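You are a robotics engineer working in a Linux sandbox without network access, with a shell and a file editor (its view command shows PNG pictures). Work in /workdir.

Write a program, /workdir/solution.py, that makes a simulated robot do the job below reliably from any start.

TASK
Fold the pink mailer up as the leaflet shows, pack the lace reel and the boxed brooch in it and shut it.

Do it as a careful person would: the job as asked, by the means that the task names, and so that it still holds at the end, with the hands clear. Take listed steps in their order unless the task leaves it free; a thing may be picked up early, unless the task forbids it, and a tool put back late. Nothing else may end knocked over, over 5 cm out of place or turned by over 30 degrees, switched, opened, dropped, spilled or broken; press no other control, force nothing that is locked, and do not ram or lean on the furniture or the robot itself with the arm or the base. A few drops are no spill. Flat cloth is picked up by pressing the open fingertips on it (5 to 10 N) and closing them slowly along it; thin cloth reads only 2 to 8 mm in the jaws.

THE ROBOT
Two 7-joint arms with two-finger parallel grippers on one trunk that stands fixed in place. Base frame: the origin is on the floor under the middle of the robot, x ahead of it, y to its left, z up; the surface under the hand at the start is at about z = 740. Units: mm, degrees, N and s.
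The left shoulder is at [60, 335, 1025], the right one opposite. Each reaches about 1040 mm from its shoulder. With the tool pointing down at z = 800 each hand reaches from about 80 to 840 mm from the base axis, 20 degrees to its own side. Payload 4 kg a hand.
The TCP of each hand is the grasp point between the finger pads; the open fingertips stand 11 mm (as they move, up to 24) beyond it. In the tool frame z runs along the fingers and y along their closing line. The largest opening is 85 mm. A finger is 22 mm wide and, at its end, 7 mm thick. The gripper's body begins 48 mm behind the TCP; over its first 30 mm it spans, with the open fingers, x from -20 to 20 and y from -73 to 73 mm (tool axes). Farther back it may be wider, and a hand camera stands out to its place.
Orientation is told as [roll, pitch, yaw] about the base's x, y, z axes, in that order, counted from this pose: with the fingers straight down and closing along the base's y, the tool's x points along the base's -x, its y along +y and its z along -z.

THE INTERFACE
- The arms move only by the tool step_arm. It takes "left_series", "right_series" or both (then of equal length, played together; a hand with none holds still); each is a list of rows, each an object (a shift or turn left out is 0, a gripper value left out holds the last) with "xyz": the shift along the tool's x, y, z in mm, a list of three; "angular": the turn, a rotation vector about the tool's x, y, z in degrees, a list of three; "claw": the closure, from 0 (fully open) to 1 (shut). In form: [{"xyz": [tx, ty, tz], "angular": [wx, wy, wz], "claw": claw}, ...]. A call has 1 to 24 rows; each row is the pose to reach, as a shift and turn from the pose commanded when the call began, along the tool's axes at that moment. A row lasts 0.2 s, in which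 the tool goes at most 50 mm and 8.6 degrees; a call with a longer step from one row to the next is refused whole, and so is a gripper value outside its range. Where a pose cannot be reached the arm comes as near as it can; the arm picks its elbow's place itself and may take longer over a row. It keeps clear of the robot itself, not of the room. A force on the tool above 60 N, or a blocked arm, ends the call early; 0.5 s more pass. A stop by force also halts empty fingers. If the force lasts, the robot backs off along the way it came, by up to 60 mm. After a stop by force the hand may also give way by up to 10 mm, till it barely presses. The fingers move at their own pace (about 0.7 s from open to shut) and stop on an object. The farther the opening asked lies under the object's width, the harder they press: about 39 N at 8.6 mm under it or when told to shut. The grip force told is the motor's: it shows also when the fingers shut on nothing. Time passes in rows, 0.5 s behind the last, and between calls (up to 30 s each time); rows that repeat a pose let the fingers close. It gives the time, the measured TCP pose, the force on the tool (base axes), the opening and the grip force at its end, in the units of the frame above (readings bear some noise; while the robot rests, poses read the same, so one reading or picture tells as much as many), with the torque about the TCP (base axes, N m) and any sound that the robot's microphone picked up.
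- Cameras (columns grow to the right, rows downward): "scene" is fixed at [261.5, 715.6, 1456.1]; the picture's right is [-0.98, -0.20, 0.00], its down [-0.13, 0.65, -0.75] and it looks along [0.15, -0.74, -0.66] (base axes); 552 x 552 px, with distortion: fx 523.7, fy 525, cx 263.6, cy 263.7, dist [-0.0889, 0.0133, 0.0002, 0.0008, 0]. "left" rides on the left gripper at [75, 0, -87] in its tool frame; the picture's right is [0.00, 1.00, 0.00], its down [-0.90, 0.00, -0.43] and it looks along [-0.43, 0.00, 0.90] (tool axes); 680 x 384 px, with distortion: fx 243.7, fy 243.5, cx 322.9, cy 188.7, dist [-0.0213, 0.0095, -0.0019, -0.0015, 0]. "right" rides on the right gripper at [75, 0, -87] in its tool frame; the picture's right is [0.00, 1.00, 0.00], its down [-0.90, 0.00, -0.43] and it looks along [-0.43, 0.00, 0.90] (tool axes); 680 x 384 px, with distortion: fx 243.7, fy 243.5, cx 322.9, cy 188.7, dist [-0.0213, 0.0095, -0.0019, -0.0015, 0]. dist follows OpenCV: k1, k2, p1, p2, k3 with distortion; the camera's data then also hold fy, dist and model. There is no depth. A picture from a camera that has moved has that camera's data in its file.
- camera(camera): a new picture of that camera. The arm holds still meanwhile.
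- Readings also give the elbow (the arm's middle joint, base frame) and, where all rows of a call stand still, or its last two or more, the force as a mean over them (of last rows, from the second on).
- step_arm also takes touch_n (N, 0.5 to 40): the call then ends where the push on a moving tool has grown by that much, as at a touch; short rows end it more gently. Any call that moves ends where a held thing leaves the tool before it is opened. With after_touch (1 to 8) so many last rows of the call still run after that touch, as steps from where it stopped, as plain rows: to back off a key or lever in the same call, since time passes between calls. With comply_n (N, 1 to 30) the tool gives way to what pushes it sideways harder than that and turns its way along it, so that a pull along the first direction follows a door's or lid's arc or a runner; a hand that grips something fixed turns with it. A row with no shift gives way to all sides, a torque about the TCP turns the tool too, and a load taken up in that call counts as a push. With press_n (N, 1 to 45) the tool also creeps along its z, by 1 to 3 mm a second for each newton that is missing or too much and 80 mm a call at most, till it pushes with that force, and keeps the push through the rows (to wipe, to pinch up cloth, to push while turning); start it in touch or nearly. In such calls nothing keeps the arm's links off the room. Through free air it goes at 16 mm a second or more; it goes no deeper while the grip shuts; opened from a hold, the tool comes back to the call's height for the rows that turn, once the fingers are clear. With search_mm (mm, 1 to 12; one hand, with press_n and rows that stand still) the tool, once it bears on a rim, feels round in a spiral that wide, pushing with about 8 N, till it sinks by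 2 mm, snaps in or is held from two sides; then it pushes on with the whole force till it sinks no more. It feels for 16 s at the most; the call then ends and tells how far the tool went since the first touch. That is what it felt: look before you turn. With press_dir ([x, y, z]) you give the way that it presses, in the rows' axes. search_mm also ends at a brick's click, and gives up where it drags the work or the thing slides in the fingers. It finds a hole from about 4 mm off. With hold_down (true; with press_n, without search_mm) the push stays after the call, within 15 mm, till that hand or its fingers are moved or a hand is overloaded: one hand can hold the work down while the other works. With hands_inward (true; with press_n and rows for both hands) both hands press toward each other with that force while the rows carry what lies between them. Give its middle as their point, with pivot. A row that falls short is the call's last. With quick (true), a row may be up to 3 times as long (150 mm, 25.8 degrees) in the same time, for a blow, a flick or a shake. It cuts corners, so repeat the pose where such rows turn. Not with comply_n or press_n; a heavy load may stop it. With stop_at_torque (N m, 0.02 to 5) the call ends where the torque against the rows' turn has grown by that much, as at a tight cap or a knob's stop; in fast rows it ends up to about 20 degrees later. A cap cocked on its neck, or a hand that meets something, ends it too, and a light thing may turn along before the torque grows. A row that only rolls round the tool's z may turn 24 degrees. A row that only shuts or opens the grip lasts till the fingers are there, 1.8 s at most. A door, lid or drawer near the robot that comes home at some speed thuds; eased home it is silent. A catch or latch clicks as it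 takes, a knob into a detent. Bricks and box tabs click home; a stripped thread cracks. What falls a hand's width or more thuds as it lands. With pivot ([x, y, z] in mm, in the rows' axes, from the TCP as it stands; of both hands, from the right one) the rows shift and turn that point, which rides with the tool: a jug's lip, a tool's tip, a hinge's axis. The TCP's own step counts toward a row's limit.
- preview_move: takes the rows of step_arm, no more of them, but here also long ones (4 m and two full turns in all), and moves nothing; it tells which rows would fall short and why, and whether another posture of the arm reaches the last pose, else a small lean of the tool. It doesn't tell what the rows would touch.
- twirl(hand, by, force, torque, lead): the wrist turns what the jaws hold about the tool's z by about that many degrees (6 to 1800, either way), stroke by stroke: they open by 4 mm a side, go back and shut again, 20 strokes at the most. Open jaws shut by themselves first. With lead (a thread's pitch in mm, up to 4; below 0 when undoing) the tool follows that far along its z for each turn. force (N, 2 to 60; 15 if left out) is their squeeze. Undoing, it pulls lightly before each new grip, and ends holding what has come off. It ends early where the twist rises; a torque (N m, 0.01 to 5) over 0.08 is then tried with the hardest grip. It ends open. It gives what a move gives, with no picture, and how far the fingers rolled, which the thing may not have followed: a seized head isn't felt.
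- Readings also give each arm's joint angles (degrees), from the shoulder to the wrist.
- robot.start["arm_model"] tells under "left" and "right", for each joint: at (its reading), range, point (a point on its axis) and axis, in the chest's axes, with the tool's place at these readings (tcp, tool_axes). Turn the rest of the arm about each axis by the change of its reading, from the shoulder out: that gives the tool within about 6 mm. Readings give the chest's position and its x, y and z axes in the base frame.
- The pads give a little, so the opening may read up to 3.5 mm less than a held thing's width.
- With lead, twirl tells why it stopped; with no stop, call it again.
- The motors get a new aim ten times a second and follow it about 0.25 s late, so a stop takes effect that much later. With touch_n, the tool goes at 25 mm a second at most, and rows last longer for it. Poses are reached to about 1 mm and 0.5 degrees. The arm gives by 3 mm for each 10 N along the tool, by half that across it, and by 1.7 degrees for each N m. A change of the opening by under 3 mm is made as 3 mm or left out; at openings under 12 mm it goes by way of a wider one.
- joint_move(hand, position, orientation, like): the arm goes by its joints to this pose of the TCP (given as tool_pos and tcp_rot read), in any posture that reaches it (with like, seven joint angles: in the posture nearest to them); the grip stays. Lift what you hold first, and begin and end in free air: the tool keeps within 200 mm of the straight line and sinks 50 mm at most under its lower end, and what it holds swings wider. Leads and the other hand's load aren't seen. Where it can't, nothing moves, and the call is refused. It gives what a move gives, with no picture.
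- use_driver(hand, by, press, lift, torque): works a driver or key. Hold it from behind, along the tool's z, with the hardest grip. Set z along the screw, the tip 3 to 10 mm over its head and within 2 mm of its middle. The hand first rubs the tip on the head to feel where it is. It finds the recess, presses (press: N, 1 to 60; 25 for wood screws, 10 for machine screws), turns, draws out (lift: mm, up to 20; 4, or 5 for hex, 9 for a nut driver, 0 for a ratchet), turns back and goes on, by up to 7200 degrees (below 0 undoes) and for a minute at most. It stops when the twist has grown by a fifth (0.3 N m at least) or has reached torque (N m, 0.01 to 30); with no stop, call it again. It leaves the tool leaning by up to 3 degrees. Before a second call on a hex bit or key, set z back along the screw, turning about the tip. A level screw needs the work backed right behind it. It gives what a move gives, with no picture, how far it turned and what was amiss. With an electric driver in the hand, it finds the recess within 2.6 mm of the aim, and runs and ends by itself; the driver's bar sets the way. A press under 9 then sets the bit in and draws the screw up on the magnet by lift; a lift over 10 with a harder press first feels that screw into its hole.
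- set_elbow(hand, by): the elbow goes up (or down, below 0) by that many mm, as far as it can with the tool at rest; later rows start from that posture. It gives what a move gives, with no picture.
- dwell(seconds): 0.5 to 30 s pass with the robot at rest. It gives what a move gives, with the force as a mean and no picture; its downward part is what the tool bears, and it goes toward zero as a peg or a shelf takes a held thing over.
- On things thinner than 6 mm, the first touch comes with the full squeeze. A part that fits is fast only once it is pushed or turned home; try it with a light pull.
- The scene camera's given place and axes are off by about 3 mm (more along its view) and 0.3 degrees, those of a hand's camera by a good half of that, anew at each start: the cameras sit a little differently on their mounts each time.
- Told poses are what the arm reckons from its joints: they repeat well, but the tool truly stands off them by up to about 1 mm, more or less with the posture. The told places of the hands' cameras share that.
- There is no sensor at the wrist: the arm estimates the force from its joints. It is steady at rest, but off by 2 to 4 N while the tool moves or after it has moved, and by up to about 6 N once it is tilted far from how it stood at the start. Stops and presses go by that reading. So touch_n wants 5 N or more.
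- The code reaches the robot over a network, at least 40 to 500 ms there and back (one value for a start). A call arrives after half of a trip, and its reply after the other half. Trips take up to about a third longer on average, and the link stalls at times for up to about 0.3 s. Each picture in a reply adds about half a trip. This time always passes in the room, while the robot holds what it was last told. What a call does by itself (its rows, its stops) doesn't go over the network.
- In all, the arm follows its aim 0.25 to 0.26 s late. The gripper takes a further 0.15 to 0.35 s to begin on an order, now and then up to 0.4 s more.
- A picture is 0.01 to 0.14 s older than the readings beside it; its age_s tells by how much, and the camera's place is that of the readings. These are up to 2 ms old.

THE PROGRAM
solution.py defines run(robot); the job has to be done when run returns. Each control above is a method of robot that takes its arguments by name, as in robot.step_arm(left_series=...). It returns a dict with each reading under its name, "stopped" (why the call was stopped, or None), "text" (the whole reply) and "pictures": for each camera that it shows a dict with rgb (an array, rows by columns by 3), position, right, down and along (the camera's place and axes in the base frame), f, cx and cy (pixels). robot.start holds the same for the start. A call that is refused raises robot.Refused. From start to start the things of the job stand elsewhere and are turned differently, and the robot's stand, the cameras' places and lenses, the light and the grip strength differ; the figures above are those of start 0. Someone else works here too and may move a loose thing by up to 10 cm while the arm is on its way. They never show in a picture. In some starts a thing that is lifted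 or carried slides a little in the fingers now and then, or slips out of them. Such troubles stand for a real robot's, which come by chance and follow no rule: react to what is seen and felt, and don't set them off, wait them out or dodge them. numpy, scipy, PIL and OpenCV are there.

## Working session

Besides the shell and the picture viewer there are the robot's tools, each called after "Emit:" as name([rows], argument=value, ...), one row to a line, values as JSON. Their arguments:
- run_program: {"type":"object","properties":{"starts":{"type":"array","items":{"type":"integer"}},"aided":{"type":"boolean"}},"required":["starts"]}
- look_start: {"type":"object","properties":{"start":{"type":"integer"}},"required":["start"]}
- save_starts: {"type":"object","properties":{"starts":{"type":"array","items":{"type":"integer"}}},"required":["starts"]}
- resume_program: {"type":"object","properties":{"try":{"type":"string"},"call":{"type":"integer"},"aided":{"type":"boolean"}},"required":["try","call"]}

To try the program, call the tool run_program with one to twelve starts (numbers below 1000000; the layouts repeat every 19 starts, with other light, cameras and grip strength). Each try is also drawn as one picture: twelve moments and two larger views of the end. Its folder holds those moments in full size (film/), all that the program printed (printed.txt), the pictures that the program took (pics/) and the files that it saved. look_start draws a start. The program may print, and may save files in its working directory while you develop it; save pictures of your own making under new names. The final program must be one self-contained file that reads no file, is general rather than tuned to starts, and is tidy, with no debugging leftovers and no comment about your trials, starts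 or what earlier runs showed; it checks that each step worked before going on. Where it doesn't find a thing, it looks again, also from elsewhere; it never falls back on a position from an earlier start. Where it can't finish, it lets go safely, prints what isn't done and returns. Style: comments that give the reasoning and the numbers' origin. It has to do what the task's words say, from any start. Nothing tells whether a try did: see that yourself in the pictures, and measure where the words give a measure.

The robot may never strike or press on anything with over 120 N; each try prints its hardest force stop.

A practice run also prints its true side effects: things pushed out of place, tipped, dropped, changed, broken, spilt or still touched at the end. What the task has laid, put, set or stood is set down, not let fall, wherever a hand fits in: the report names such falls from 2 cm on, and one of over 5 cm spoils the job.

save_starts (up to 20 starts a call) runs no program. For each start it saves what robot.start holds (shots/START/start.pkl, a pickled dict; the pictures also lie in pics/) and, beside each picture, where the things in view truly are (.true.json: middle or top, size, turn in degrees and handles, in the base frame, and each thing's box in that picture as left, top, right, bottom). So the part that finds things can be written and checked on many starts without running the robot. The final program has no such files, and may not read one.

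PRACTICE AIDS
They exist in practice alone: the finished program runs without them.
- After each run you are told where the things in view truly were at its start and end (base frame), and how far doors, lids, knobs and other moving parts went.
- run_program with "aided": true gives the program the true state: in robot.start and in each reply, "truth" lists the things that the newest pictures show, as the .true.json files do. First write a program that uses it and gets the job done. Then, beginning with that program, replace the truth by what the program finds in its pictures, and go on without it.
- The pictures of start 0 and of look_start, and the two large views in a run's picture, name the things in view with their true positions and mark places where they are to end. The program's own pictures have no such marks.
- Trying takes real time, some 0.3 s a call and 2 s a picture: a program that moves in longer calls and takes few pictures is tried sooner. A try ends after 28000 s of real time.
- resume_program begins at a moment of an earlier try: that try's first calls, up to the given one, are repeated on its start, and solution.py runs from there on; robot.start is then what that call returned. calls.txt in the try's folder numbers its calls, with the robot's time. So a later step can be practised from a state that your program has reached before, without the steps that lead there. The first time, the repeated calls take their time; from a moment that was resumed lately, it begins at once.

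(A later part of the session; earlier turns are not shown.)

```bash
cd /workdir && cat dev/lib0.py | head -150; echo ------; cat dev/s2.py | tail -90
```

```text
import numpy as np, cv2, time, os, json
from scipy.spatial.transform import Rotation as Rot
np.set_printoptions(suppress=True, precision=1, linewidth=200)
_LOG=open('log.txt','w')
import builtins
def print(*a): builtins.print(*a,file=_LOG,flush=True)
R0 = np.diag([-1., 1., -1.])
def V(*a): return np.array(a, float)
def unit(v): v=np.asarray(v,float); return v/np.linalg.norm(v)
def rx(a): return Rot.from_euler('x', a, degrees=True).as_matrix()
def ry(a): return Rot.from_euler('y', a, degrees=True).as_matrix()
def rz(a): return Rot.from_euler('z', a, degrees=True).as_matrix()
def rv(axis,a): return Rot.from_rotvec(unit(axis)*np.radians(a)).as_matrix()
def rpy(r): return Rot.from_euler('xyz', r, degrees=True).as_matrix() @ R0
def to_rpy(R): return Rot.from_matrix(R @ R0.T).as_euler('xyz', degrees=True)
def frame(z, y):
    z=unit(z); y=np.asarray(y,float); y=unit(y-z*(y@z)); return np.c_[np.cross(y,z), y, z]
HANDS=('left','right')
class Bot:
    def __init__(s, robot):
        s.r=robot; s.last=robot.start; s.cmd={}; s.claw={}; s.T={}
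        for h in HANDS: s.sync(h); s.claw[h]=None
        s.note(robot.start)
    def note(s, o):
        for t in o.get('truth',[]) or []: s.T[t['name']]=t
    def pose(s,h): return V(*s.last[h+'_tool_pos']), rpy(s.last[h+'_tcp_rot'])
    def sync(s,h): s.cmd[h]=s.pose(h)
    def force(s,h): return V(*s.last[h+'_force'])
    def rows(s, paths, **kw):
        """paths: hand -> list of (p,R,claw)"""
        n=max(len(p) for p in paths.values())
        for h,path in paths.items():
            d=min(np.linalg.norm(p-309.5*R[:,2]-V(60,335 if h=='left' else -335,1025)) for p,R,c in path)
            if d<262: print('  NEAR',h,round(d))
        for i in range(0,n,24):
            a={}
            end={}
            for h,path in paths.items():
                path=(list(path)+[path[-1]]*(n-len(path)))[i:i+24]
                p0,Q=s.cmd[h]; rows=[]
                for p,R,c in path:
                    row={'xyz':(Q.T@(p-p0)).tolist(),'angular':Rot.from_matrix(Q.T@R).as_rotvec(degrees=True).tolist()}
                    if c is not None: row['claw']=float(c); s.claw[h]=c
                    rows.append(row)
                a[h+'_series']=rows; end[h]=path[-1][:2]
            s.last=s.r.step_arm(**a,**kw); s.note(s.last)
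            s.cmd.update(end)
            for k in s.last:
                if ('sound' in k or 'heard' in k) and s.last[k]: print('  SOUND',k,s.last[k])
            if 'click' in s.last['text'] or 'thud' in s.last['text']: print('  TEXT',[l for l in s.last['text'].split('\n') if 'click' in l or 'thud' in l])
            if s.last['stopped']:
                print('  stopped:',s.last['stopped'][:90])
                for h in paths: s.sync(h)
                if 'held thing' in s.last['stopped'] and not getattr(s,'carry',0):
                    return s.go(**{h:paths[h][-1] for h in paths},**kw)
                return False
            if 'press_n' in kw or 'comply_n' in kw:
                for h in paths: s.sync(h)
            for h in paths:
                e=s.pose(h)[0]-s.cmd[h][0]
                if np.linalg.norm(e)>20: print('  OFF',h,e,s.last['text'][:300],s.last[h+'_joint angles']); raise RuntimeError('off')
        return True
    def go(s, left=None, right=None, mm=40., deg=8., **kw):
        """each hand: list of waypoints (p,R,claw); both lists are played together, leg by leg"""
        W={h:(w if isinstance(w,list) else [w]) for h,w in (('left',left),('right',right)) if w is not None}
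        n=max(len(w) for w in W.values()); cur={h:s.cmd[h] for h in W}; out={h:[] for h in W}
        for k in range(n):
            tg={}; m=1
            for h,w in W.items():
                t=w[min(k,len(w)-1)]; p=cur[h][0] if t[0] is None else np.asarray(t[0],float); R=cur[h][1] if t[1] is None else t[1]
                d=Rot.from_matrix(cur[h][1].T@R).as_rotvec()
                tg[h]=(p,R,t[2] if len(t)>2 else None,d)
                m=max(m,int(np.ceil(max(np.linalg.norm(p-cur[h][0])/mm,np.degrees(np.linalg.norm(d))/deg)-1e-6)))
            for h,(p,R,c,d) in tg.items():
                for j in range(1,m+1):
                    out[h].append((cur[h][0]+(p-cur[h][0])*j/m, cur[h][1]@Rot.from_rotvec(d*j/m).as_matrix(), c))
                cur[h]=(p,R)
        return s.rows(out,**kw)
    def press(s,h,n,rows=3,hold=True,**kw):
        p,R=s.cmd[h]
        return s.rows({h:[(p,R,None)]*rows},press_n=n,hold_down=hold,press_dir=(R.T@V(0,0,-1)).tolist(),**kw)
    def cam(s,c):
        o=s.r.camera(camera=c); s.note(o); s.pic=o; return o['pictures'][c]
    def st(s,tag=''):
        o=s.last
        print(tag,'t=%.1f'%o['time'],' | '.join('%s p%s e%s F%s g%.1f/%.0f'%(h[0],V(*o[h+'_tool_pos']),s.pose(h)[0]-s.cmd[h][0],V(*o[h+'_force']),o[h+'_finger_gap'],o[h+'_finger_force']) for h in HANDS))
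    def ang(s,tag=''):
        m=s.T.get('pink mailer',{})
        print(tag,m.get('centre'),m.get('yaw'),m.get('tilt'),' '.join('%s=%.0f'%(''.join(w[0] for w in n.split()[2:]),t['now']) for n,t in sorted(s.T.items()) if abs(t.get('now',0))>0.5))
TIP=24.
class Fr:
    """mailer frame: origin on the table under the base's middle"""
    def __init__(s,c,yaw): s.c=V(c[0],c[1],740.); s.R=rz(yaw); s.yaw=yaw
    def p(s,*a): return s.c+s.R@V(*a)
    def tip(s,t,R,c=None,ty=0,tx=0,tz=TIP):
        Rw=s.R@R; return (s.p(*t)-Rw@V(tx,ty,tz),Rw,c)
    def inv(s,p): return s.R.T@(np.asarray(p,float)-s.c)
def true_frame(b):
    m=b.T['pink mailer']; return Fr(m['centre'],m['yaw']+90)
_B=np.array([[0,1,0],[0,0,1],[1,0,0.]]); _S=np.diag([1.,-1,1])
def side(s,el,roll=0,back=0):
    """hand of side s (-1 right,+1 left) coming from its own side; roll 0 camera on top, 90 camera to the front"""
    R=rz(back)@rx(-el)@ry(-roll)@_B
    return R if s<0 else _S@R@_S
def tipz(gap): return 24-30.3*(0.997-np.sqrt(1-((gap/2+4.5)/57.15)**2))
def claw(gap): return float(np.clip(1-gap/85.,0,1))
def _lift(s,h,d=V(0,0,30),c=None):
    s.go(**{h:(s.cmd[h][0]+d,None,c)}); s.sync(h)
Bot.lift=_lift
def _dw(s,t): s.last=s.r.dwell(seconds=t); s.note(s.last)
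Bot.dw=_dw
def onwall(M,th,r,y,R,sx=1):
    """shut tip against the outer face of the back (sx=1) or front (-1) wall at angle th"""
    a=np.radians(th); u=V(sx*np.cos(a),0,np.sin(a)); n=V(-sx*np.sin(a),0,np.cos(a))
    d=max((R@V(i*11,j*7,0))@n for i in (1,-1) for j in (1,-1))
    return M.tip(V(sx*51.6,y,1.4)+r*u-(1.4+d)*n,R,1)
def ontop(M,x,y,z,R):
    """lowest corner of shut tip at height z"""
    d=max(-(R@V(i*11,j*7,0))[2] for i in (1,-1) for j in (1,-1))
    return M.tip((x,y,z+d),R,1)
def onarc(M,a,r,y,R,th):
    """shut tip behind a flap of direction th, contact at polar (a,r) about the back crease"""
    a=np.radians(a); t=np.radians(th); n=V(-np.sin(t),0,np.cos(t))
    d=max((R@V(i*11,j*7,0))@n for i in (1,-1) for j in (1,-1))
    return M.tip(V(51.6+r*np.cos(a),y,1.4+r*np.sin(a))-d*n,R,1)
def _rep(b,t,h='right'): b.ang('%s t=%.0f F%s e%s'%(t,b.last['time'],b.force(h),b.pose(h)[0]-b.cmd[h][0]))
Bot.rep=_rep
HAND={-1:'right',1:'left'}
CORN=[V(i*11,j*7,0) for i in (1,-1) for j in (1,-1)]+[V(i*11,j*13,-6) for i in (1,-1) for j in (1,-1)]
def ear(b,M,s,sx,pre=[]):
    h=HAND[s]; R=side(s,28,0,-sx*(16 if sx>0 else 10))
    def P(a,r):
        a=np.radians(a); u=V(-sx*np.sin(a),s*np.cos(a),0); n=V(-sx*np.cos(a),-s*np.sin(a),0)
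        c=max((R@k for k in CORN),key=lambda c:c@n)
        t=V(sx*53,s*79.8,0)+r*u-1.4*n-c; t[2]=17
        return M.tip(t,R,1)
    Q=lambda u,v,z=17: M.tip((sx*u,s*v,z),R,1)
    b.go(**{h:pre+[Q(84,150,25),Q(82,114)]+[P(a,r) for a,r in ((10,40),(35,39),(60,37),(85,35),(110,34),(130,33),(150,32),(171,32))]},mm=30); b.rep('in',h)
    b.go(**{h:[P(a,r) for a,r in ((171,32),(150,32),(125,33),(100,34))]+[Q(22,105),Q(22,145,22)]},mm=30); b.rep('out',h)
def pinch_front(b,M,s,other=None):
    RP=side(s,60,0); P=lambda z,g,v=42: M.tip((-51.8,s*v,z),RP,claw(g)); h=HAND[s]
    kw={h:[M.tip((-55,s*120,120),side(s,45),claw(35)),P(80,35,66),P(38,35)]}
    if other: kw[HAND[-s]]=other
    b.go(**kw); b.go(**{h:[P(38,0)]*4}); b.press(h,20); b.rep('hold',h)
def wall1(b,M,s,pre=[]):
    h=HAND[s]; X=lambda v,z,el=98: M.tip((-28,s*v,z),side(s,el,0),1,tx=11)
    A=lambda a,r,el: X(83.2+r*np.cos(np.radians(a)),1.4+r*np.sin(np.radians(a)),el)
    b.go(**{h:pre+[X(230,50),X(226,6)]})
    b.go(**{h:[X(224,-1.5),X(216,-1.5),X(207.5,-1.5),X(207.5,-1.5),X(207.3,5),X(206,12),X(202.5,22),X(195,33,95),X(184,42,88),X(172,47,80),X(161,49,72)]},mm=20); b.rep('lift',h)
    b.go(**{h:[A(45,90.5,66),A(60,89.5,60)]},mm=20); b.rep('arc',h)
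------
def A_(b,k):
    for n,t in b.T.items():
        if ''.join(w[0] for w in n.split()[2:])==k and 'now' in t: return t['now']
def need(b,k,lo,hi=999):
    if not lo<=A_(b,k)<=hi: raise SystemExit
def carry(b,M,M2):
    def at(F,s,c,z): return F.tip((s*(64+c),s*(135+c),z),R0,1)
    b.go(left=[at(M,1,9,40),at(M,1,9,4)],right=[at(M,-1,9,40),at(M,-1,9,4)])
    b.go(left=[at(M,1,9,-.5),at(M,1,1.5,-.5)],right=[at(M,-1,9,-.5),at(M,-1,1.5,-.5)],mm=8)
    n=max(2,int(abs(M2.yaw-M.yaw)/5)+1,int(np.linalg.norm(M2.c-M.c)/20)+1)
    Fs=[Fr(M.c+(M2.c-M.c)*k/n,M.yaw+(M2.yaw-M.yaw)*k/n) for k in range(1,n+1)]
    b.go(left=[at(F,1,1.5,-.5) for F in Fs]+[at(M2,1,1.5,-.5),at(M2,1,8,0),at(M2,1,8,40)],right=[at(F,-1,1.5,-.5) for F in Fs]+[at(M2,-1,1.5,-.5),at(M2,-1,8,0),at(M2,-1,8,40)]); b.rep('carried')
def front(b,M):
    RL=side(1,47,90,15)
    F=lambda x,z,lean=-12: M.tip((x,-26,z),ry(lean)@R0,1,tx=-11)
    b.go(left=[ontop(M,24,60,60,RL),ontop(M,24,15,25,RL),ontop(M,24,15,5,RL)],right=[F(-128,50),F(-124,25),F(-120,-20)]); b.press('left',30); b.rep('hold')
    arc=lambda a,d=20: F(-51.6-62*np.cos(np.radians(a))+d*.21+5,62*np.sin(np.radians(a))-d)
    b.go(right=[arc(a) for a in (0,0,8,16,26,38,50)],mm=20); b.rep('f50'); need(b,'fw',35)
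    def W(th,el,lean,dz=0,r=52):
        p,R,c=onwall(M,th,r,-26,ry(-lean)@side(-1,el,90),-1); return (p-V(0,0,dz),R,c)
    b.go(right=[W(65,90,10,r=44),W(80,88,8,r=48),W(100,85,8,r=50),W(120,80,8),W(140,78,8,2)],mm=25); b.rep('f140')
    b.go(right=[W(152,78,8,8),W(160,78,8,10)],mm=6); b.rep('f160'); b.dw(4); b.rep('held'); b.cam('scene')
    b.go(right=[W(th,80,8) for th in (150,130,110,90,70)]+[M.tip((-85,-26,90),side(-1,80,90),1)]); b.rep('free'); need(b,'fw',80)
def roll(b,M,s,a,c0,other=None):
    """holder on side s tips the blank about its own edge"""
    o=HAND[s]; p,R=b.pose(o); b.cmd[o]=(p,R); c=M.p(0,s*c0,2); Q=M.R@rx(-s*a)@M.R.T
    kw={o:[(c+Q@(p+V(0,0,2)-c),Q@R)]}
    if other: kw[HAND[-s]]=other
    b.go(**kw,deg=4); return p,R
def back(b,M):
    RB=side(-1,38,0,-12)
    b.go(left=(b.cmd['left'][0]+V(0,15,85),None)); b.sync('left')
    pinch_front(b,M,1,[M.tip((30,-120,130),side(-1,70,45),1),M.tip((150,-140,90),RB,1),ontop(M,238,-105,25,RB)])
    M=true_frame(b)
    p,R=roll(b,M,1,12,126,ontop(M,238,-95,2,RB)); b.rep('rolled')
    b.go(right=ontop(M,238,-56,2,RB)); b.rep('under'); b.cam('right')
    b.go(left=(p,R),deg=4); b.press('left',20); b.rep('down')
    A=lambda a,ro: onarc(M,a+5,187,-55,side(-1,38-a*.08,a*.85,-12+a*.3),a+5)
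    b.go(right=[A(8,0),A(20,0)]); b.rep('20'); need(b,'bw',12)
    b.go(right=[A(a,0) for a in (35,50,65)]); b.rep('65')
    b.go(right=[A(a,0) for a in (80,92,101)]); b.rep('104'); b.cam('scene')
    b.go(right=[A(a,0) for a in (90,75,60,45)]); b.rep('rest')
    b.go(right=(b.cmd['right'][0]+M.R@V(0,-75,0),None))
def pinch_back(b,M,s=-1,bw=56):
    h=HAND[s]; c=V(51.6,0,1.4)
    def P(th,v,g): Q=ry(90-th); return M.tip(c+Q@V(0,s*v,31),Q@side(s,21,0),claw(g))
    b.go(**{h:[M.tip((130,s*170,110),side(s,30,-20),claw(44)),P(bw,150,44),P(bw,72,44)]}); b.rep('in',h); b.cam(h)
    b.go(**{h:[P(70,70,30),P(90,65,20),P(90,64,0),P(90,64,0),P(90,64,0),P(90,64,0)]},deg=6); b.press(h,20); b.rep('hold',h); b.st()
def ear(b,M,s,sx,pre=[],z=14,u0=84):
    h=HAND[s]; R=side(s,28,0,-sx*(16 if sx>0 else 10))
    def P(a,r):
        a=np.radians(a); u=V(-sx*np.sin(a),s*np.cos(a),0); n=V(-sx*np.cos(a),-s*np.sin(a),0)
        c=max((R@k for k in CORN),key=lambda c:c@n)
        t=V(sx*53,s*79.8,0)+r*u-1.4*n-c; t[2]=z
        return M.tip(t,R,1)
    Q=lambda u,v,z=z: M.tip((sx*u,s*v,z),R,1)
    b.go(**{h:pre+[Q(u0,150,25),Q(u0-2,112)]+[P(a,r) for a,r in ((10,40),(35,39))]},mm=30); b.rep('35',h)
    b.go(**{h:[P(a,r) for a,r in ((60,37),(85,35),(110,34),(130,33),(150,32),(165,32))]},mm=30); b.rep('in',h)
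    b.go(**{h:[P(a,r) for a,r in ((165,32),(150,32),(125,33),(100,34))]+[Q(22,105),Q(22,145,22)]},mm=30); b.rep('out',h)

def pinch_front(b,M,s,other=None):
    RP=side(s,80,0); P=lambda z,g,v=38: M.tip((-51.8,s*v,z),RP,claw(g)); h=HAND[s]
    kw={h:[M.tip((-10,s*60,110),side(s,70,45),claw(35)),P(85,35,48),P(36,35)]}
    if other: kw[HAND[-s]]=other
    b.go(**kw); b.go(**{h:[P(36,0)]*4}); b.rep('hold',h)
```

```bash
cd /workdir && cat dev/s3.py
```

```text
def back0(b,M):
    RL=side(1,50,90,50); y=-26
    F=lambda x,z,lean=12: M.tip((x,y,z),ry(-lean)@R0,1,tx=-11)
    b.go(left=[ontop(M,88,60,60,RL),ontop(M,88,10,25,RL),ontop(M,88,10,5,RL)],right=[F(-128,50),F(-124,25),F(-120,-20)]); b.press('left',20); b.rep('hold')
    def arc(a,lean,d=20): return F(51.6-165*np.cos(np.radians(a))+d*np.tan(np.radians(lean))+3,165*np.sin(np.radians(a))-d,lean)
    b.go(right=[arc(0,12),arc(4,12),arc(10,12),arc(20,14),arc(32,18)],mm=25); b.rep('32'); need(b,'bw',22)
    def W(a,lean,r=146): return F(51.6-r*np.cos(np.radians(a))-1.4*np.sin(np.radians(a)),r*np.sin(np.radians(a)),lean)
    b.go(right=[arc(45,22),W(60,24),W(75,24),W(88,24),W(96,24),W(96,24)]); b.rep('96')
    b.go(right=[W(80,20),W(62,16),W(45,12),F(-75,165,0)]); b.rep('rest'); b.cam('right')
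    T=lambda a,r=140: M.tip((51.6-r*np.cos(np.radians(a))+4,y,r*np.sin(np.radians(a))+4),R0,1,tx=11)
    RH=side(1,52,90,8)
    b.go(left=[ontop(M,88,40,40,RL),ontop(M,60,150,130,RH)],right=[F(-75,165,0),T(70,165)]); b.sync('left')
    b.go(right=[T(56),T(42),T(28),T(14),T(3)]); b.rep('flat')
def front(b,M):
    RL=side(1,52,90,8)
    F=lambda x,z,lean=-12: M.tip((x,-26,z),ry(lean)@R0,1,tx=-11)
    b.go(left=[ontop(M,22,60,60,RL),ontop(M,24,15,25,RL),ontop(M,24,15,5,RL)],right=[F(-110,30),F(-124,15),F(-120,-20)]); b.press('left',30); b.rep('hold')
    arc=lambda a,d=20: F(-51.6-62*np.cos(np.radians(a))+d*.21+5,62*np.sin(np.radians(a))-d)
    b.go(right=[arc(a) for a in (0,0,8,16,26,38,50)],mm=20); b.rep('f50'); need(b,'fw',35)
    def W(th,el,lean,dz=0,r=52):
        p,R,c=onwall(M,th,r,-26,ry(-lean)@side(-1,el,90),-1); return (p-V(0,0,dz),R,c)
    b.go(right=[W(65,90,10,r=44),W(80,88,8,r=48),W(100,85,8,r=50),W(120,80,8),W(140,78,8,2)],mm=25); b.rep('f140')
    b.go(right=[W(152,78,8,8),W(160,78,8,10)],mm=6); b.rep('f160'); b.dw(3); b.rep('held')
    b.go(right=[W(th,80,8) for th in (150,130,110,90,70)]+[M.tip((-85,-26,90),side(-1,80,90),1)]); b.rep('free'); need(b,'fw',80)
def pinch_back(b,M,s=-1):
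    h=HAND[s]; o=HAND[-s]
    def P(th,v,g,dx=0): return M.tip((51.6+dx,s*v,32),ry(90-th)@side(s,21,0),claw(g),tz=tipz(g))
    b.go(**{h:[M.tip((-20,s*130,140),side(s,60,45),claw(50)),M.tip((76,s*170,90),side(s,30,-18),claw(50)),P(72,150,50,24),P(72,85,50,24)],o:[(b.cmd[o][0]+V(0,-s*30,40),None),M.tip((0,-s*170,130),side(-s,45,45),1)]}); b.sync(o); b.rep('in',h); b.cam(h)
    b.go(**{h:[P(80,74,36,12),P(90,65,20,2)]+[P(90,64,0)]*5},deg=5); b.rep('hold',h); b.st()
def drag(b,M,M2,h):
    p,R=b.pose(h); Q=M2.R@M.R.T; b.cmd[h]=(p,R)
    b.go(**{h:[(p+V(0,0,1.5),R),(M2.c+Q@(p-M.c)+V(0,0,1.5),Q@R),(M2.c+Q@(p-M.c),Q@R)]},mm=30); b.press(h,20); b.rep('dragged',h)
def pinch_back(b,M,s=-1):
    h=HAND[s]; o=HAND[-s]; RH=side(-s,52,90,8)
    def P(th,v,g,dx=0): return M.tip((51.6+dx,s*v,32),ry(90-th)@side(s,21,0),claw(g),tz=tipz(g))
    b.go(**{h:[M.tip((-20,s*130,140),side(s,60,45),claw(50)),M.tip((76,s*170,90),side(s,30,-18),claw(50)),P(70,150,50,28)],o:[ontop(M,20,-s*18,20,RH),ontop(M,-24,-s*30,18,RH),ontop(M,-24,-s*30,5,RH)]}); b.press(o,20)
    b.go(**{h:[P(70,90,50,28)]}); b.rep('in',h)
    b.go(**{h:[P(74,88,50,5),P(80,76,50,-12),P(90,66,50,-21)]},mm=15); b.rep('up',h)
    b.go(**{h:[P(90,64,34,-14),P(90,64,18,-6)]+[P(90,64,0)]*5},deg=5); b.rep('hold',h); b.st(); b.cam(h)
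    b.go(**{o:[(b.cmd[o][0]+V(0,-s*30,60),None),M.tip((20,-s*150,130),side(-s,45,45,8),1)]}); b.sync(o)
def nudge(b,M,s,sx=-1):
    h=HAND[s]; R=side(s,28,0,0); Q=lambda u,v,z=42: M.tip((sx*u,s*v,z),R,1)
    b.go(**{h:[Q(84,130),Q(84,66),Q(66,66),Q(60,66),Q(60,66)]}); b.rep('nudge',h)
    b.go(**{h:[Q(74,66),Q(74,150,45)]}); b.rep('nudged',h)
def wall0(b,M,s,pre=[],roll=9,ax=120):
    h=HAND[s]; o=HAND[-s]; p,R=b.pose(o); c=M.p(0,-s*ax,0); Q=M.R@rx(s*roll)@M.R.T
    X=lambda v,z,el=33: M.tip((-22,s*v,z),side(s,el,0),1)
    b.cmd[o]=(p,R)
    b.go(**{h:pre+[X(235,13)],o:[(c+Q@(p+V(0,0,9)-c),Q@R)]},deg=3); b.rep('rolled',h)
    b.go(**{h:[X(194,12)]}); b.rep('under',h); b.cam(h)
    b.go(**{o:(p,R)},deg=3); b.press(o,20); b.rep('down',h)
    def A(a,r,el,ph):
        u=V(np.cos(np.radians(a)),np.sin(np.radians(a))); n=V(np.sin(np.radians(ph)),-np.cos(np.radians(ph)))
        d=11*abs(np.cos(np.radians(ph-el)))+1.4; q=V(83.2,1.4)+r*u+d*n
        return X(q[0],q[1],el)
    b.go(**{h:[A(25,101,30,40)]},mm=20); b.rep('25',h)
    b.go(**{h:[A(40,99,28,60),A(55,97,30,80)]},mm=20); b.rep('55',h)
    b.go(**{h:[A(70,95,35,95),A(85,93,40,110)]},mm=20); b.rep('85',h)
    b.go(**{h:[A(100,91,45,130),A(112,88,50,150)]},mm=20); b.rep('112',h)
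    b.go(**{h:[A(120,80,60,170),A(125,70,65,190)]},mm=20); b.rep('125',h); b.cam(h)
    b.go(**{h:[X(55,85,60),X(90,95,50),X(140,85,42),X(180,65,38)]}); b.rep('rest',h)
def wall3(b,M,s):
    h=HAND[s]; R=ry(-15)@R0
    b.go(**{h:[M.tip((-10,s*78,95),R,1)]*2+[M.tip((0,s*74,71),R,1)]})
    b.press(h,14,rows=8,hold=False); b.rep('press',h); b.lift(h)
def pinch_front(b,M,s,other=None):
    RP=side(s,60,0); P=lambda z,g,v=40: M.tip((-52.5,s*v,z),RP,claw(g)); h=HAND[s]
    b.go(**{h:[M.tip((-30,s*75,125),side(s,70,45),claw(35)),P(80,35,64),P(38,35)]}); b.go(**{h:[P(38,0)]*5}); b.press(h,20); b.rep('hold',h)
def unpinch_back(b,M,s):
    h=HAND[s]; P=lambda v,g,z=34: M.tip((54,s*v,z),side(s,21,0),claw(g))
    b.sync(h); b.go(**{h:[(None,None,claw(30))]*4+[P(150,30,40)]}); b.rep('released',h); b.sync(h)
```

```bash
cd /workdir && cat dev/s4.py; ls runs | tail -5
```

```text
def pack(b,M,s,c,yaw,cx,cy,lean,off,phi=17):
    h=HAND[s]; R=ry(-lean)@R0; tip=V(off,0,5+11*np.sin(np.radians(lean))); I=Fr(c,yaw); tz=tipz(54)
    G=lambda z,g: I.tip(tip+V(0,0,z),R,claw(g),tz=tz)
    b.go(**{h:[G(110,80),G(40,80)]}); b.cam(h)
    b.go(**{h:[G(0,80)]}); b.go(**{h:[G(0,44)]*5}); b.st('grip'); b.carry=1
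    def P(z,ph,g=44,dx=0,dy=0):
        Q=rx(s*ph); e=V(0,-s*27,0); return M.tip(V(cx+dx,s*(cy+dy),3.3+z)+e+Q@(tip-e),Q@R,claw(g),tz=tz)
    b.go(**{h:[G(80,44),P(75,phi,dx=-12,dy=-15),P(40,phi,dy=-8),P(12,phi),P(0,phi)]}); b.st('down'); b.cam(h); b.carry=0
    b.go(**{h:[P(0,phi,62)]*4}); b.go(**{h:[P(20,phi,62),P(50,phi,62,0,-8),P(110,phi,62,-20,-8)]}); b.cam(h)
    for n in ('lace reel','boxed brooch'):
        t=b.T[n]; print(n,M.inv(t['centre']),t.get('yaw'),t.get('tilt'))
def touch(M,P,n,R):
    """shut tip with its nearest corner at P on a face of outward normal n"""
    c=min((R@k for k in CORN),key=lambda c:c@n)
    return P-c
def pinch_lid(b,M,s=-1):
    h=HAND[s]; P=lambda v,g: M.tip((52.4,s*v,115),side(s,10,0),claw(g))
    b.go(**{h:[M.tip((20,s*150,170),side(s,50,45),claw(36)),P(150,36),P(59,36)]}); b.go(**{h:[P(59,0)]*5}); b.press(h,15); b.rep('lid held',h); b.st()
def tuck(b,M,s=1):
    h=HAND[s]
    def P(t,r=40,gap=1.4):
        R=ry(-np.interp(t,[60,150],[0,10]))@R0; a=np.radians(t); u=V(-np.sin(a),0,np.cos(a)); n=V(np.cos(a),0,np.sin(a))
        q=touch(M,V(52.4,0,162.6)+r*u+gap*n,n,R); q[1]=s*24
        return M.tip(q,R,1)
    b.go(**{h:[M.tip((0,s*24,245),R0,1),M.tip((78,s*24,235),R0,1),P(-8,34)]+[P(t,r) for t,r in ((15,36),(40,38),(65,38),(88,36))]},mm=30); b.rep('t88',h)
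    b.go(**{h:[P(t,r) for t,r in ((95,24),(115,30),(135,34),(155,36),(172,38),(184,38))]},mm=20); b.rep('t180',h); b.dw(3); b.rep('held',h)
    b.go(**{h:[P(t,r) for t,r in ((160,38),(135,36),(110,32),(92,28))]+[M.tip((15,s*60,200),R0,1)]},mm=30); b.rep('out',h)
def wing(b,M,s,top,pre=[],hold=0):
    h=HAND[s]; R=side(s,10,0,-16)
    def P(a,r):
        a=np.radians(a); u=V(-np.sin(a),s*np.cos(a),0); n=V(np.cos(a),s*np.sin(a),0)
        q=touch(M,V(52.4,s*72,0)+r*u+1.4*n,n,R); q[2]=118
        return M.tip(q,R,1)
    Q=lambda u,v,z=118: M.tip((u,s*v,z),R,1)
    b.go(**{h:pre+[Q(84,150),Q(82,112)]+[P(a,r) for a,r in ((10,44),(35,43))]},mm=30); b.rep('35',h)
    T=[(a,r) for a,r in ((60,41),(85,38),(110,37),(130,36),(150,35),(165,35)) if a<top]+[(top,35)]
    b.go(**{h:[P(a,r) for a,r in T]},mm=30); b.rep('in',h)
    if hold: b.dw(hold)
    b.go(**{h:[P(a,r) for a,r in T[::-1] if a>=100]+[Q(18,100),Q(18,140)]},mm=30); b.rep('out',h)
def pinch_wing(b,M,s=1):
    h=HAND[s]; P=lambda x,v,g: M.tip((x,s*v,119),side(s,12,0),claw(g),tz=tipz(g))
    b.go(**{h:[P(38,135,50)]*3+[P(38,90,50),P(38,48,50)]},mm=20); b.rep('in',h)
    b.go(**{h:[P(43,46,36),P(48,45,20)]+[P(51,45,0)]*5}); b.rep('wing held',h); b.st(); b.press(h,15)
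def unpinch_lid(b,M,s=-1):
    h=HAND[s]; b.sync(h); b.go(**{h:(None,None,claw(30))}); b.go(**{h:[M.tip((52.4,s*150,120),side(s,10,0),claw(30))]}); b.sync(h)
def close1(b,M,s=1,lam=55):
    h=HAND[s]; o=HAND[-s]; p,R=b.pose(h); b.cmd[h]=(p,R); c=M.p(52.4,0,63.2); p=p+V(0,0,5)
    def L(a,g=0,dy=0): Q=M.R@ry(-a)@M.R.T; return (c+Q@(p-V(0,0,5)-c)+V(0,0,5)+M.R@V(0,s*dy,0),Q@R,claw(g))
    def P(t,gap=1.4,r=80):
        a=np.radians(t); u=V(-np.sin(a),0,np.cos(a)); n=V(np.cos(a),0,np.sin(a))
        q=touch(M,V(52.4,0,63.2)+r*u+gap*n,n,R0); q[1]=-s*12
        return M.tip(q,R0,1)
    b.go(**{h:[L(a) for a in (8,20,35,lam)],o:[M.tip((30,-s*150,190),side(-s,50,45),1),M.tip((30,-s*90,220),R0,1)]},deg=6); b.rep('rot',h)
    b.go(**{o:[P(lam,30),P(lam,2)]}); b.rep('take',o); b.cam(o)
    b.sync(h); b.go(**{h:(None,None,claw(22))}); b.go(**{h:[(b.cmd[h][0]+M.R@V(0,s*90,14),None,claw(22))]},mm=20); b.rep('free',o); b.cam(h)
    for t in (60,65,72,82,91):
        b.go(**{o:P(t)},mm=10); b.rep('c%d'%t,o)
    b.press(o,10,rows=6,hold=False); b.rep('pressed',o); b.lift(o,V(0,0,60)); b.rep('up',o); b.dw(10); b.rep('later',o); b.cam(o)
def pinch_wing(b,M,s=1):
    h=HAND[s]; P=lambda x,v,g: M.tip((x,s*v,125),side(s,14,0,3),claw(g),tz=tipz(g))
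    b.go(**{h:[P(40,135,50)]*3+[P(40,90,50),P(40,52,50)]},mm=20); b.rep('in',h)
    b.go(**{h:[P(44,52,36),P(48,52,20)]+[P(51,52,0)]*5}); b.rep('wing held',h); b.st(); b.press(h,15)
def close1(b,M,s=1,lam=65):
    h=HAND[s]; o=HAND[-s]; p,R=b.pose(h); b.cmd[h]=(p,R); c=M.p(52.4,0,63.2)
    def L(a,g=0,dy=0): Q=M.R@ry(-a)@M.R.T; return (c+Q@(p-c)+V(0,0,4),Q@R,claw(g))
    RG=side(-s,15,0,-4); G=lambda x,v,z: M.tip((x-13,-s*v,z),RG,1)
    def P(t,gap=1.4,r=80):
        R=side(-s,45,0,0); a=np.radians(t); u=V(-np.sin(a),0,np.cos(a)); n=V(np.cos(a),0,np.sin(a))
        q=touch(M,V(52.4,0,63.2)+r*u+gap*n,n,R); q[1]=-s*10
        return M.tip(q,R,1)
    b.go(**{h:[L(a) for a in (8,20,35,48)],o:[G(0,140,110),G(-66,130,100),G(-66,130,100),G(-66,130,100)]},deg=6); b.rep('rot',h)
    b.go(**{o:[G(-68,45,98),G(-50,45,97),G(-35,45,95)]},mm=20); b.rep('guide',o)
    b.go(**{h:[L(56),L(lam)],o:[G(-36,45,88),G(-38,45,84)]},deg=3); b.rep('entered',o); b.cam(o)
    b.go(**{o:[G(-66,48,86),G(-66,60,140),P(lam,30),P(lam,1.4)]}); b.rep('take',o); b.cam(o)
    b.sync(h); b.go(**{h:(None,None,claw(16))}); b.go(**{h:[(b.cmd[h][0]+M.R@V(-8,s*90,14),None,claw(16))]},mm=20); b.rep('free',o); b.cam(h)
    for t in (72,82,87,91):
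        b.go(**{o:P(t)},mm=10); b.rep('c%d'%t,o)
    b.press(o,10,rows=6,hold=False); b.rep('pressed',o); b.lift(o,V(0,0,60)); b.rep('up',o); b.dw(10); b.rep('later',o); b.cam(o); b.cam('scene')
def beside(P,n,R):
    """centre of the shut tip when it touches the face through P of outward normal n"""
    return P+n*max(-(R@k)@n for k in CORN)
def close1(b,M,s=1,lam=65):
    h=HAND[s]; o=HAND[-s]; p,R=b.pose(h); C=V(52,0,63.2); c=M.p(*C)
    U=lambda t: V(-np.sin(np.radians(t)),0,np.cos(np.radians(t)))
    def L(a): Q=M.R@ry(-a)@M.R.T; return (c+Q@(p-c)+V(0,0,4),Q@R,1)
    RG=side(-s,15,0,-4)
    def T(l,th,r=36,gap=1.4,v=42): n=U(l+th-90); return M.tip(beside(C+99.4*U(l)+r*U(l+th)+gap*n+V(0,-s*v,0),n,RG),RG,1)
    def P(t,gap=1.4,r=78):
        R=side(-s,45,0,0); n=U(t-90); return M.tip(beside(C+r*U(t)+gap*n+V(0,-s*10,0),n,R),R,1)
    b.go(**{o:[M.tip((40,-s*140,190),RG,1),T(0,0,36,14,120),T(0,0,36,14)]+[T(0,t) for t in (0,20,45,70,92)]},mm=30); b.rep('tuck',o)
    b.cmd[h]=(p,R); S=((8,95,36),(20,98,36),(35,103,37),(48,109,38))
    b.go(**{h:[L(a) for a,_,_ in S],o:[T(*q) for q in S]},deg=6); b.rep('rot',o)
    b.go(**{h:[L(57),L(lam)],o:[T(57,112,37),T(lam,111,27)]},deg=3); b.rep('entered',o); b.cam(o)
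    b.go(**{o:[T(lam,111,25,16),T(lam,111,-35,16),P(lam,30),P(lam+2,1.4)]}); b.rep('take',o); b.cam(o)
    b.sync(h); b.go(**{h:(None,None,claw(16))}); b.go(**{h:[(b.cmd[h][0]+M.R@V(-8,s*90,14),None,claw(16))]},mm=20); b.rep('free',o); b.cam(h)
    for t in (78,88):
        b.go(**{o:P(t)},mm=10); b.rep('c%d'%t,o)
    b.press(o,10,rows=6,hold=False); b.rep('pressed',o); b.dw(4); b.go(**{o:(b.cmd[o][0]+V(0,0,20),None)},mm=4); b.lift(o,V(0,0,60)); b.rep('up',o); b.dw(20); b.rep('later',o); b.cam(o); b.cam('scene')
051_start0
052_start14
052_start15
052_start2
052_start7
```

```bash
cd /workdir && sed -n 150,220p dev/lib0.py; echo ----; ls dev; echo; cat dev/tp.py; echo ---; cat runs/052_start7/log.txt | cut -c1-220; cat dev/tv1.py | head -60
```

```text
    b.go(**{h:[A(45,90.5,66),A(60,89.5,60)]},mm=20); b.rep('arc',h)
    b.go(**{h:[A(75,88.5,55),A(90,88,50),A(105,87.5,45),A(118,87,45)]},mm=25); b.rep('peak',h)
def wall1b(b,M,s):
    h=HAND[s]; X=lambda v,z,el=98: M.tip((-28,s*v,z),side(s,el,0),1,tx=11)
    Y=lambda v,z,el: M.tip((-5,s*v,z),ry(-15)@side(s,el,90),1,ty=-s*7)
    A=lambda a,r,el: Y(83.2+r*np.cos(np.radians(a)),1.4+r*np.sin(np.radians(a)),el)
    b.go(**{h:[Y(165,48,38)]}); b.rep('rest',h)
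    b.go(**{h:[A(38,77,38),A(50,77,40),A(65,77,48),A(80,77,56),A(95,77,65)]},mm=20); b.rep('up',h)
    b.go(**{h:[Y(72,73,72),Y(68,66,80)]},mm=20); b.rep('p1',h)
    b.go(**{h:[Y(65,60,88)]},mm=20); b.rep('p2',h)
    b.go(**{h:[Y(65,55,95)]},mm=20); b.rep('p3',h); b.cam(h)
    b.go(**{h:[Y(70,72,85),Y(85,82,70),Y(125,75,50),Y(165,62,40)]}); b.rep('rest',h)
def wall2(b,M,s):
    h=HAND[s]
    def T(v,z,el,g,tl=15): return M.tip((-5,s*v,z),ry(-tl)@side(s,el,90),claw(g),ty=s*g/2,tz=tipz(g))
    b.go(**{h:[T(195,38,38,50)]*3+[T(165,42,38,50),T(135,46,38,50),T(110,47,38,50),T(86,46,38,50)]},mm=30); b.rep('w2b',h)
    b.go(**{h:[T(85.5,44,60,50),T(85.5,38,75,45),T(85.5,32,90,40),T(85.5,27,90,34)]},mm=20); b.rep('over',h); b.cam(h)
    b.go(**{h:[T(85,25,90,22)]*2+[M.tip((-5,s*80,23),ry(-15)@R0,1)]*5},mm=20); b.rep('shut',h); b.st()
    b.go(**{h:[M.tip((-5,s*78,23),ry(-15)@R0,claw(30))]*3+[M.tip((-25,s*78,90),ry(-15)@R0,claw(30))]}); b.rep('free',h); b.cam(h)
def nudge(b,M,s):
    h=HAND[s]; R=side(s,15,-30,28)
    W=lambda th,y=62: onwall(M,th,45,s*y,R)
    b.go(**{h:[M.tip((95,s*150,45),R,1),W(55,110),W(55),W(75),W(97),W(97)]}); b.rep('nudge',h)
    b.go(**{h:[W(62),W(60,150)]}); b.rep('nudged',h)
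def unpinch(b,M,s):
    h=HAND[s]; b.go(**{h:[(None,None,claw(35))]*3+[M.tip((-52,s*66,90),side(s,60,0),claw(35))]}); b.sync(h)
def hold_ears(b,M,s):
    h=HAND[s]; R=side(s,25,0); E=lambda z,g,v=73: M.tip((1,s*v,z),R,claw(g),tx=-11,tz=tipz(g))
    b.go(**{h:[E(100,58,120),E(75,58),E(62,58)]}); b.press(h,14,hold=False); b.rep('on ears',h)
    p,R=b.cmd[h]; b.rows({h:[(p-R[:,2]*2,R,claw(26))]*6},press_n=18,hold_down=True,press_dir=(R.T@V(0,0,-1)).tolist()); b.rep('drawn',h); b.st(); b.cam(h)
def wall0(b,M,s,pre=[],roll=9):
    h=HAND[s]; o=HAND[-s]; p,R=b.pose(o); c=M.p(0,-s*83,0); Q=M.R@rx(s*roll)@M.R.T
    X=lambda v,z,el=26: M.tip((-22,s*v,z),side(s,el,0),1)
    b.cmd[o]=(p,R)
    b.go(**{h:pre+[X(240,16)],o:[(p,R)]*len(pre)+[(c+Q@(p+V(0,0,1)-c),Q@R)]},deg=3); b.rep('rolled',h)
    b.go(**{h:[X(190,14)]}); b.rep('under',h); b.cam(h)
    b.go(**{o:(p,R)},deg=3); b.press(o,20); b.rep('down',h)
    def A(a,r,el,ph):
        u=V(np.cos(np.radians(a)),np.sin(np.radians(a))); n=V(np.sin(np.radians(ph)),-np.cos(np.radians(ph)))
        d=11*abs(np.cos(np.radians(ph-el)))+1.4; q=V(83.2,1.4)+r*u+d*n
        return X(q[0],q[1],el)
    b.go(**{h:[A(25,101,26,40)]},mm=20); b.rep('25',h)
    b.go(**{h:[A(40,99,26,60),A(55,97,30,80)]},mm=20); b.rep('55',h)
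    b.go(**{h:[A(70,95,35,95),A(85,93,40,110)]},mm=20); b.rep('85',h)
    b.go(**{h:[A(100,91,45,130),A(112,88,50,150)]},mm=20); b.rep('112',h)
    b.go(**{h:[A(120,80,60,170),A(125,70,65,190)]},mm=20); b.rep('125',h); b.cam(h)
    b.go(**{h:[X(55,85,60),X(90,95,50),X(140,85,42),X(180,65,38)]}); b.rep('rest',h)
----
L
LL
build.py
e1.py
e10.py
e11.py
e12.py
e13.py
e14.py
e15.py
e16.py
e17.py
e18.py
e19.py
e2.py
e20.py
e21.py
e22.py
e23.py
e24.py
e25.py
e26.py
e27.py
e28.py
e3.py
e4.py
e5.py
e6.py
e7.py
e8.py
e9.py
g1.py
geo.py
harness.py
lib0.py
mk.sh
mont.py
q.py
s2.py
s3.py
s4.py
t1.py
tp.py
tv1.py
tv2.py
tv3.py
vis.py

__name__='x'; exec(open('dev/tv1.py').read()); exec(open('src/p3_arms.py').read()+open('src/p4_job.py').read())
EDGE=[230,280,230,330,380,280,330,330,280,230,330,330,280,330,380,330,230,230,280]
for n in range(19):
    T=truth(n); m=T['pink mailer']; j=Job.__new__(Job); j.frame=Frame(*m['centre'][:2],m['yaw']+90); j.edge=vec(0,EDGE[n])
    it=[T[k]['centre'][1] for k in ('lace reel','boxed brooch')]
    ys = np.arange(-200, 201, 2.0); room = np.min([np.abs(ys - y) for y in it], 0); y = ys[np.argmax(np.minimum(room, 320) - 0.2 * np.abs(ys))]
    j.lifter=RIGHT if y>0 else LEFT; goal=Frame(EDGE[n]+81,y,0); out=[]
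    for k in range(5):
        try: c,fr=j.plan_stroke(goal)
        except Failed: out.append('FAIL'); break
        j.frame=fr[-1]; out.append('%s n%d yaw%.0f'%(c[LEFT],len(fr),j.frame.yaw))
        if j.frame.offset(goal)[0]<1: break
    print(n,y,j.lifter,out)
---
1 t1 survey:598 l F[ 1 -1  2] e1 g85 r F[0 0 0] e1 g85 [546 -148 126 t0]   
2 t17 take_posture:549 l F[0 0 1] e1 g85 r F[-1  0  1] e205 g85 [546 -148 126 t0]   
== survey done; call 4; frame [ 545.9 -146.6  126.5] err [-0.1  1.4  0.5]
   edge [ -0.  332.6] {'round': array([449., 215.,   0.]), 'square': array([ 515., -440.,  -11.])}
5 t24 place_blank:680 l F[-1  0  0] e1 g0 r F[0 0 0] e1 g0 [546 -148 126 t0]   
8 t31 place_blank:688 l F[1 1 1] e2 g0 r F[-1  0  0] e1 g0 [495 -127 99 t0]   
11 t34 place_blank:680 l F[0 3 0] e1 g0 r F[1 0 0] e1 g0 [495 -127 99 t0]   
14 t40 place_blank:688 l F[1 2 1] e12 g0 r F[ 0  0 -2] e2 g0 [489 -151 88 t0]   
17 t43 place_blank:680 l F[1 0 0] e12 g0 r F[-1 -1 -1] e2 g0 [489 -151 88 t0]   
20 t46 place_blank:688 l F[-2  2  3] e173 g0 r F[ 1  0 -1] e287 g0 [489 -151 88 t0]   STOP stopped in row 6 (left hand): the force on the tool passed its limit at 60 N (th
name)()
    ~~~~~~~~~~~~~~~~~~^^
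  File "solution.py", line 688, in place_blank
    arms.move({s: [self.corner(f, *corners[s], clearance, z) for f, clearance, z in stops] for s in HAND})
    ~~~~~~~~~^^^^^^^^^^^^^^^^^^^^^^^^^^^^^^^^^^^^^^^^^^^^^^^^^^^^^^^^^^^^^^^^^^^^^^^^^^^^^^^^^^^^^^^^^^^^^
  File "solution.py", line 515, in move
    return self.play(rows, **options)
           ~~~~~~~~~^^^^^^^^^^^^^^^^^
  File "solution.py", line 541, in play
    raise Failed('a move was stopped: ' + stopped)
<run_path>.Failed: a move was stopped: stopped in row 6 (left hand): the force on the tool passed its limit at 60 N (the readings are from after the stop); the commanded pose is now the measured one

import pickle,json,glob,time,sys
exec(open('src/p1_geom.py').read()+open('src/p2_vision.py').read())
np.set_printoptions(suppress=True,precision=1,linewidth=200)
def truth(n):
    T={}
    for f in glob.glob(f'shots/{n}/pics/*.true.json'):
        for t in json.load(open(f))['things']: T[t['name']]=t
    return T
def start(n): return pickle.load(open(f'shots/{n}/start.pkl','rb'))
def overlay(v,frame,angles,sc=2):
    im=cv2.resize(v.rgb[:,:,::-1].astype(np.uint8),None,fx=sc,fy=sc,interpolation=cv2.INTER_CUBIC)
    px=v.project(rim_points(frame,angles)); i,n=silhouette(v,px)
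    e=card_edges(v,px[i],n,2) if len(i) else []
    for p,d in zip(px[i],e):
        cv2.circle(im,tuple(np.round((p+.5)*sc-.5).astype(int).tolist()),1,(0,0,255) if np.isnan(d) else (255,0,0) if abs(d)<1 else (0,255,255),-1)
    return im
def classes(v):
    im=v.rgb[:,:,::-1].astype(np.uint8)//2; im[v.pink]=(255,0,255); im[v.table]=(0,160,0); return im
if __name__=='__main__':
    for n in range(19):
        s=start(n); T=truth(n); m=T['pink mailer']; vs={k:View(p) for k,p in s['pictures'].items()}
        t0=time.time(); F=find_blank(list(vs.values())); t1=time.time()
        tr=vec(*m['centre'][:2],m['yaw']+90); err=lambda F: vec(F.x-tr[0],F.y-tr[1],wrap(F.yaw-tr[2]))
        out=[]
        for k,v in vs.items():
            f=Sighting([v],F,{}); out.append('%s %s n%d'%(k[0],err(f.frame),f.support))
            if k!='scene': cv2.imwrite(f'v/c_{n}_{k}.png',classes(v))
            cv2.imwrite(f'v/o_{n}_{k}.png',overlay(v,f.frame,{}))
        print(n,err(F),' | '.join(out),'%.1f %.1f'%(t1-t0,(time.time()-t1)/3))
```

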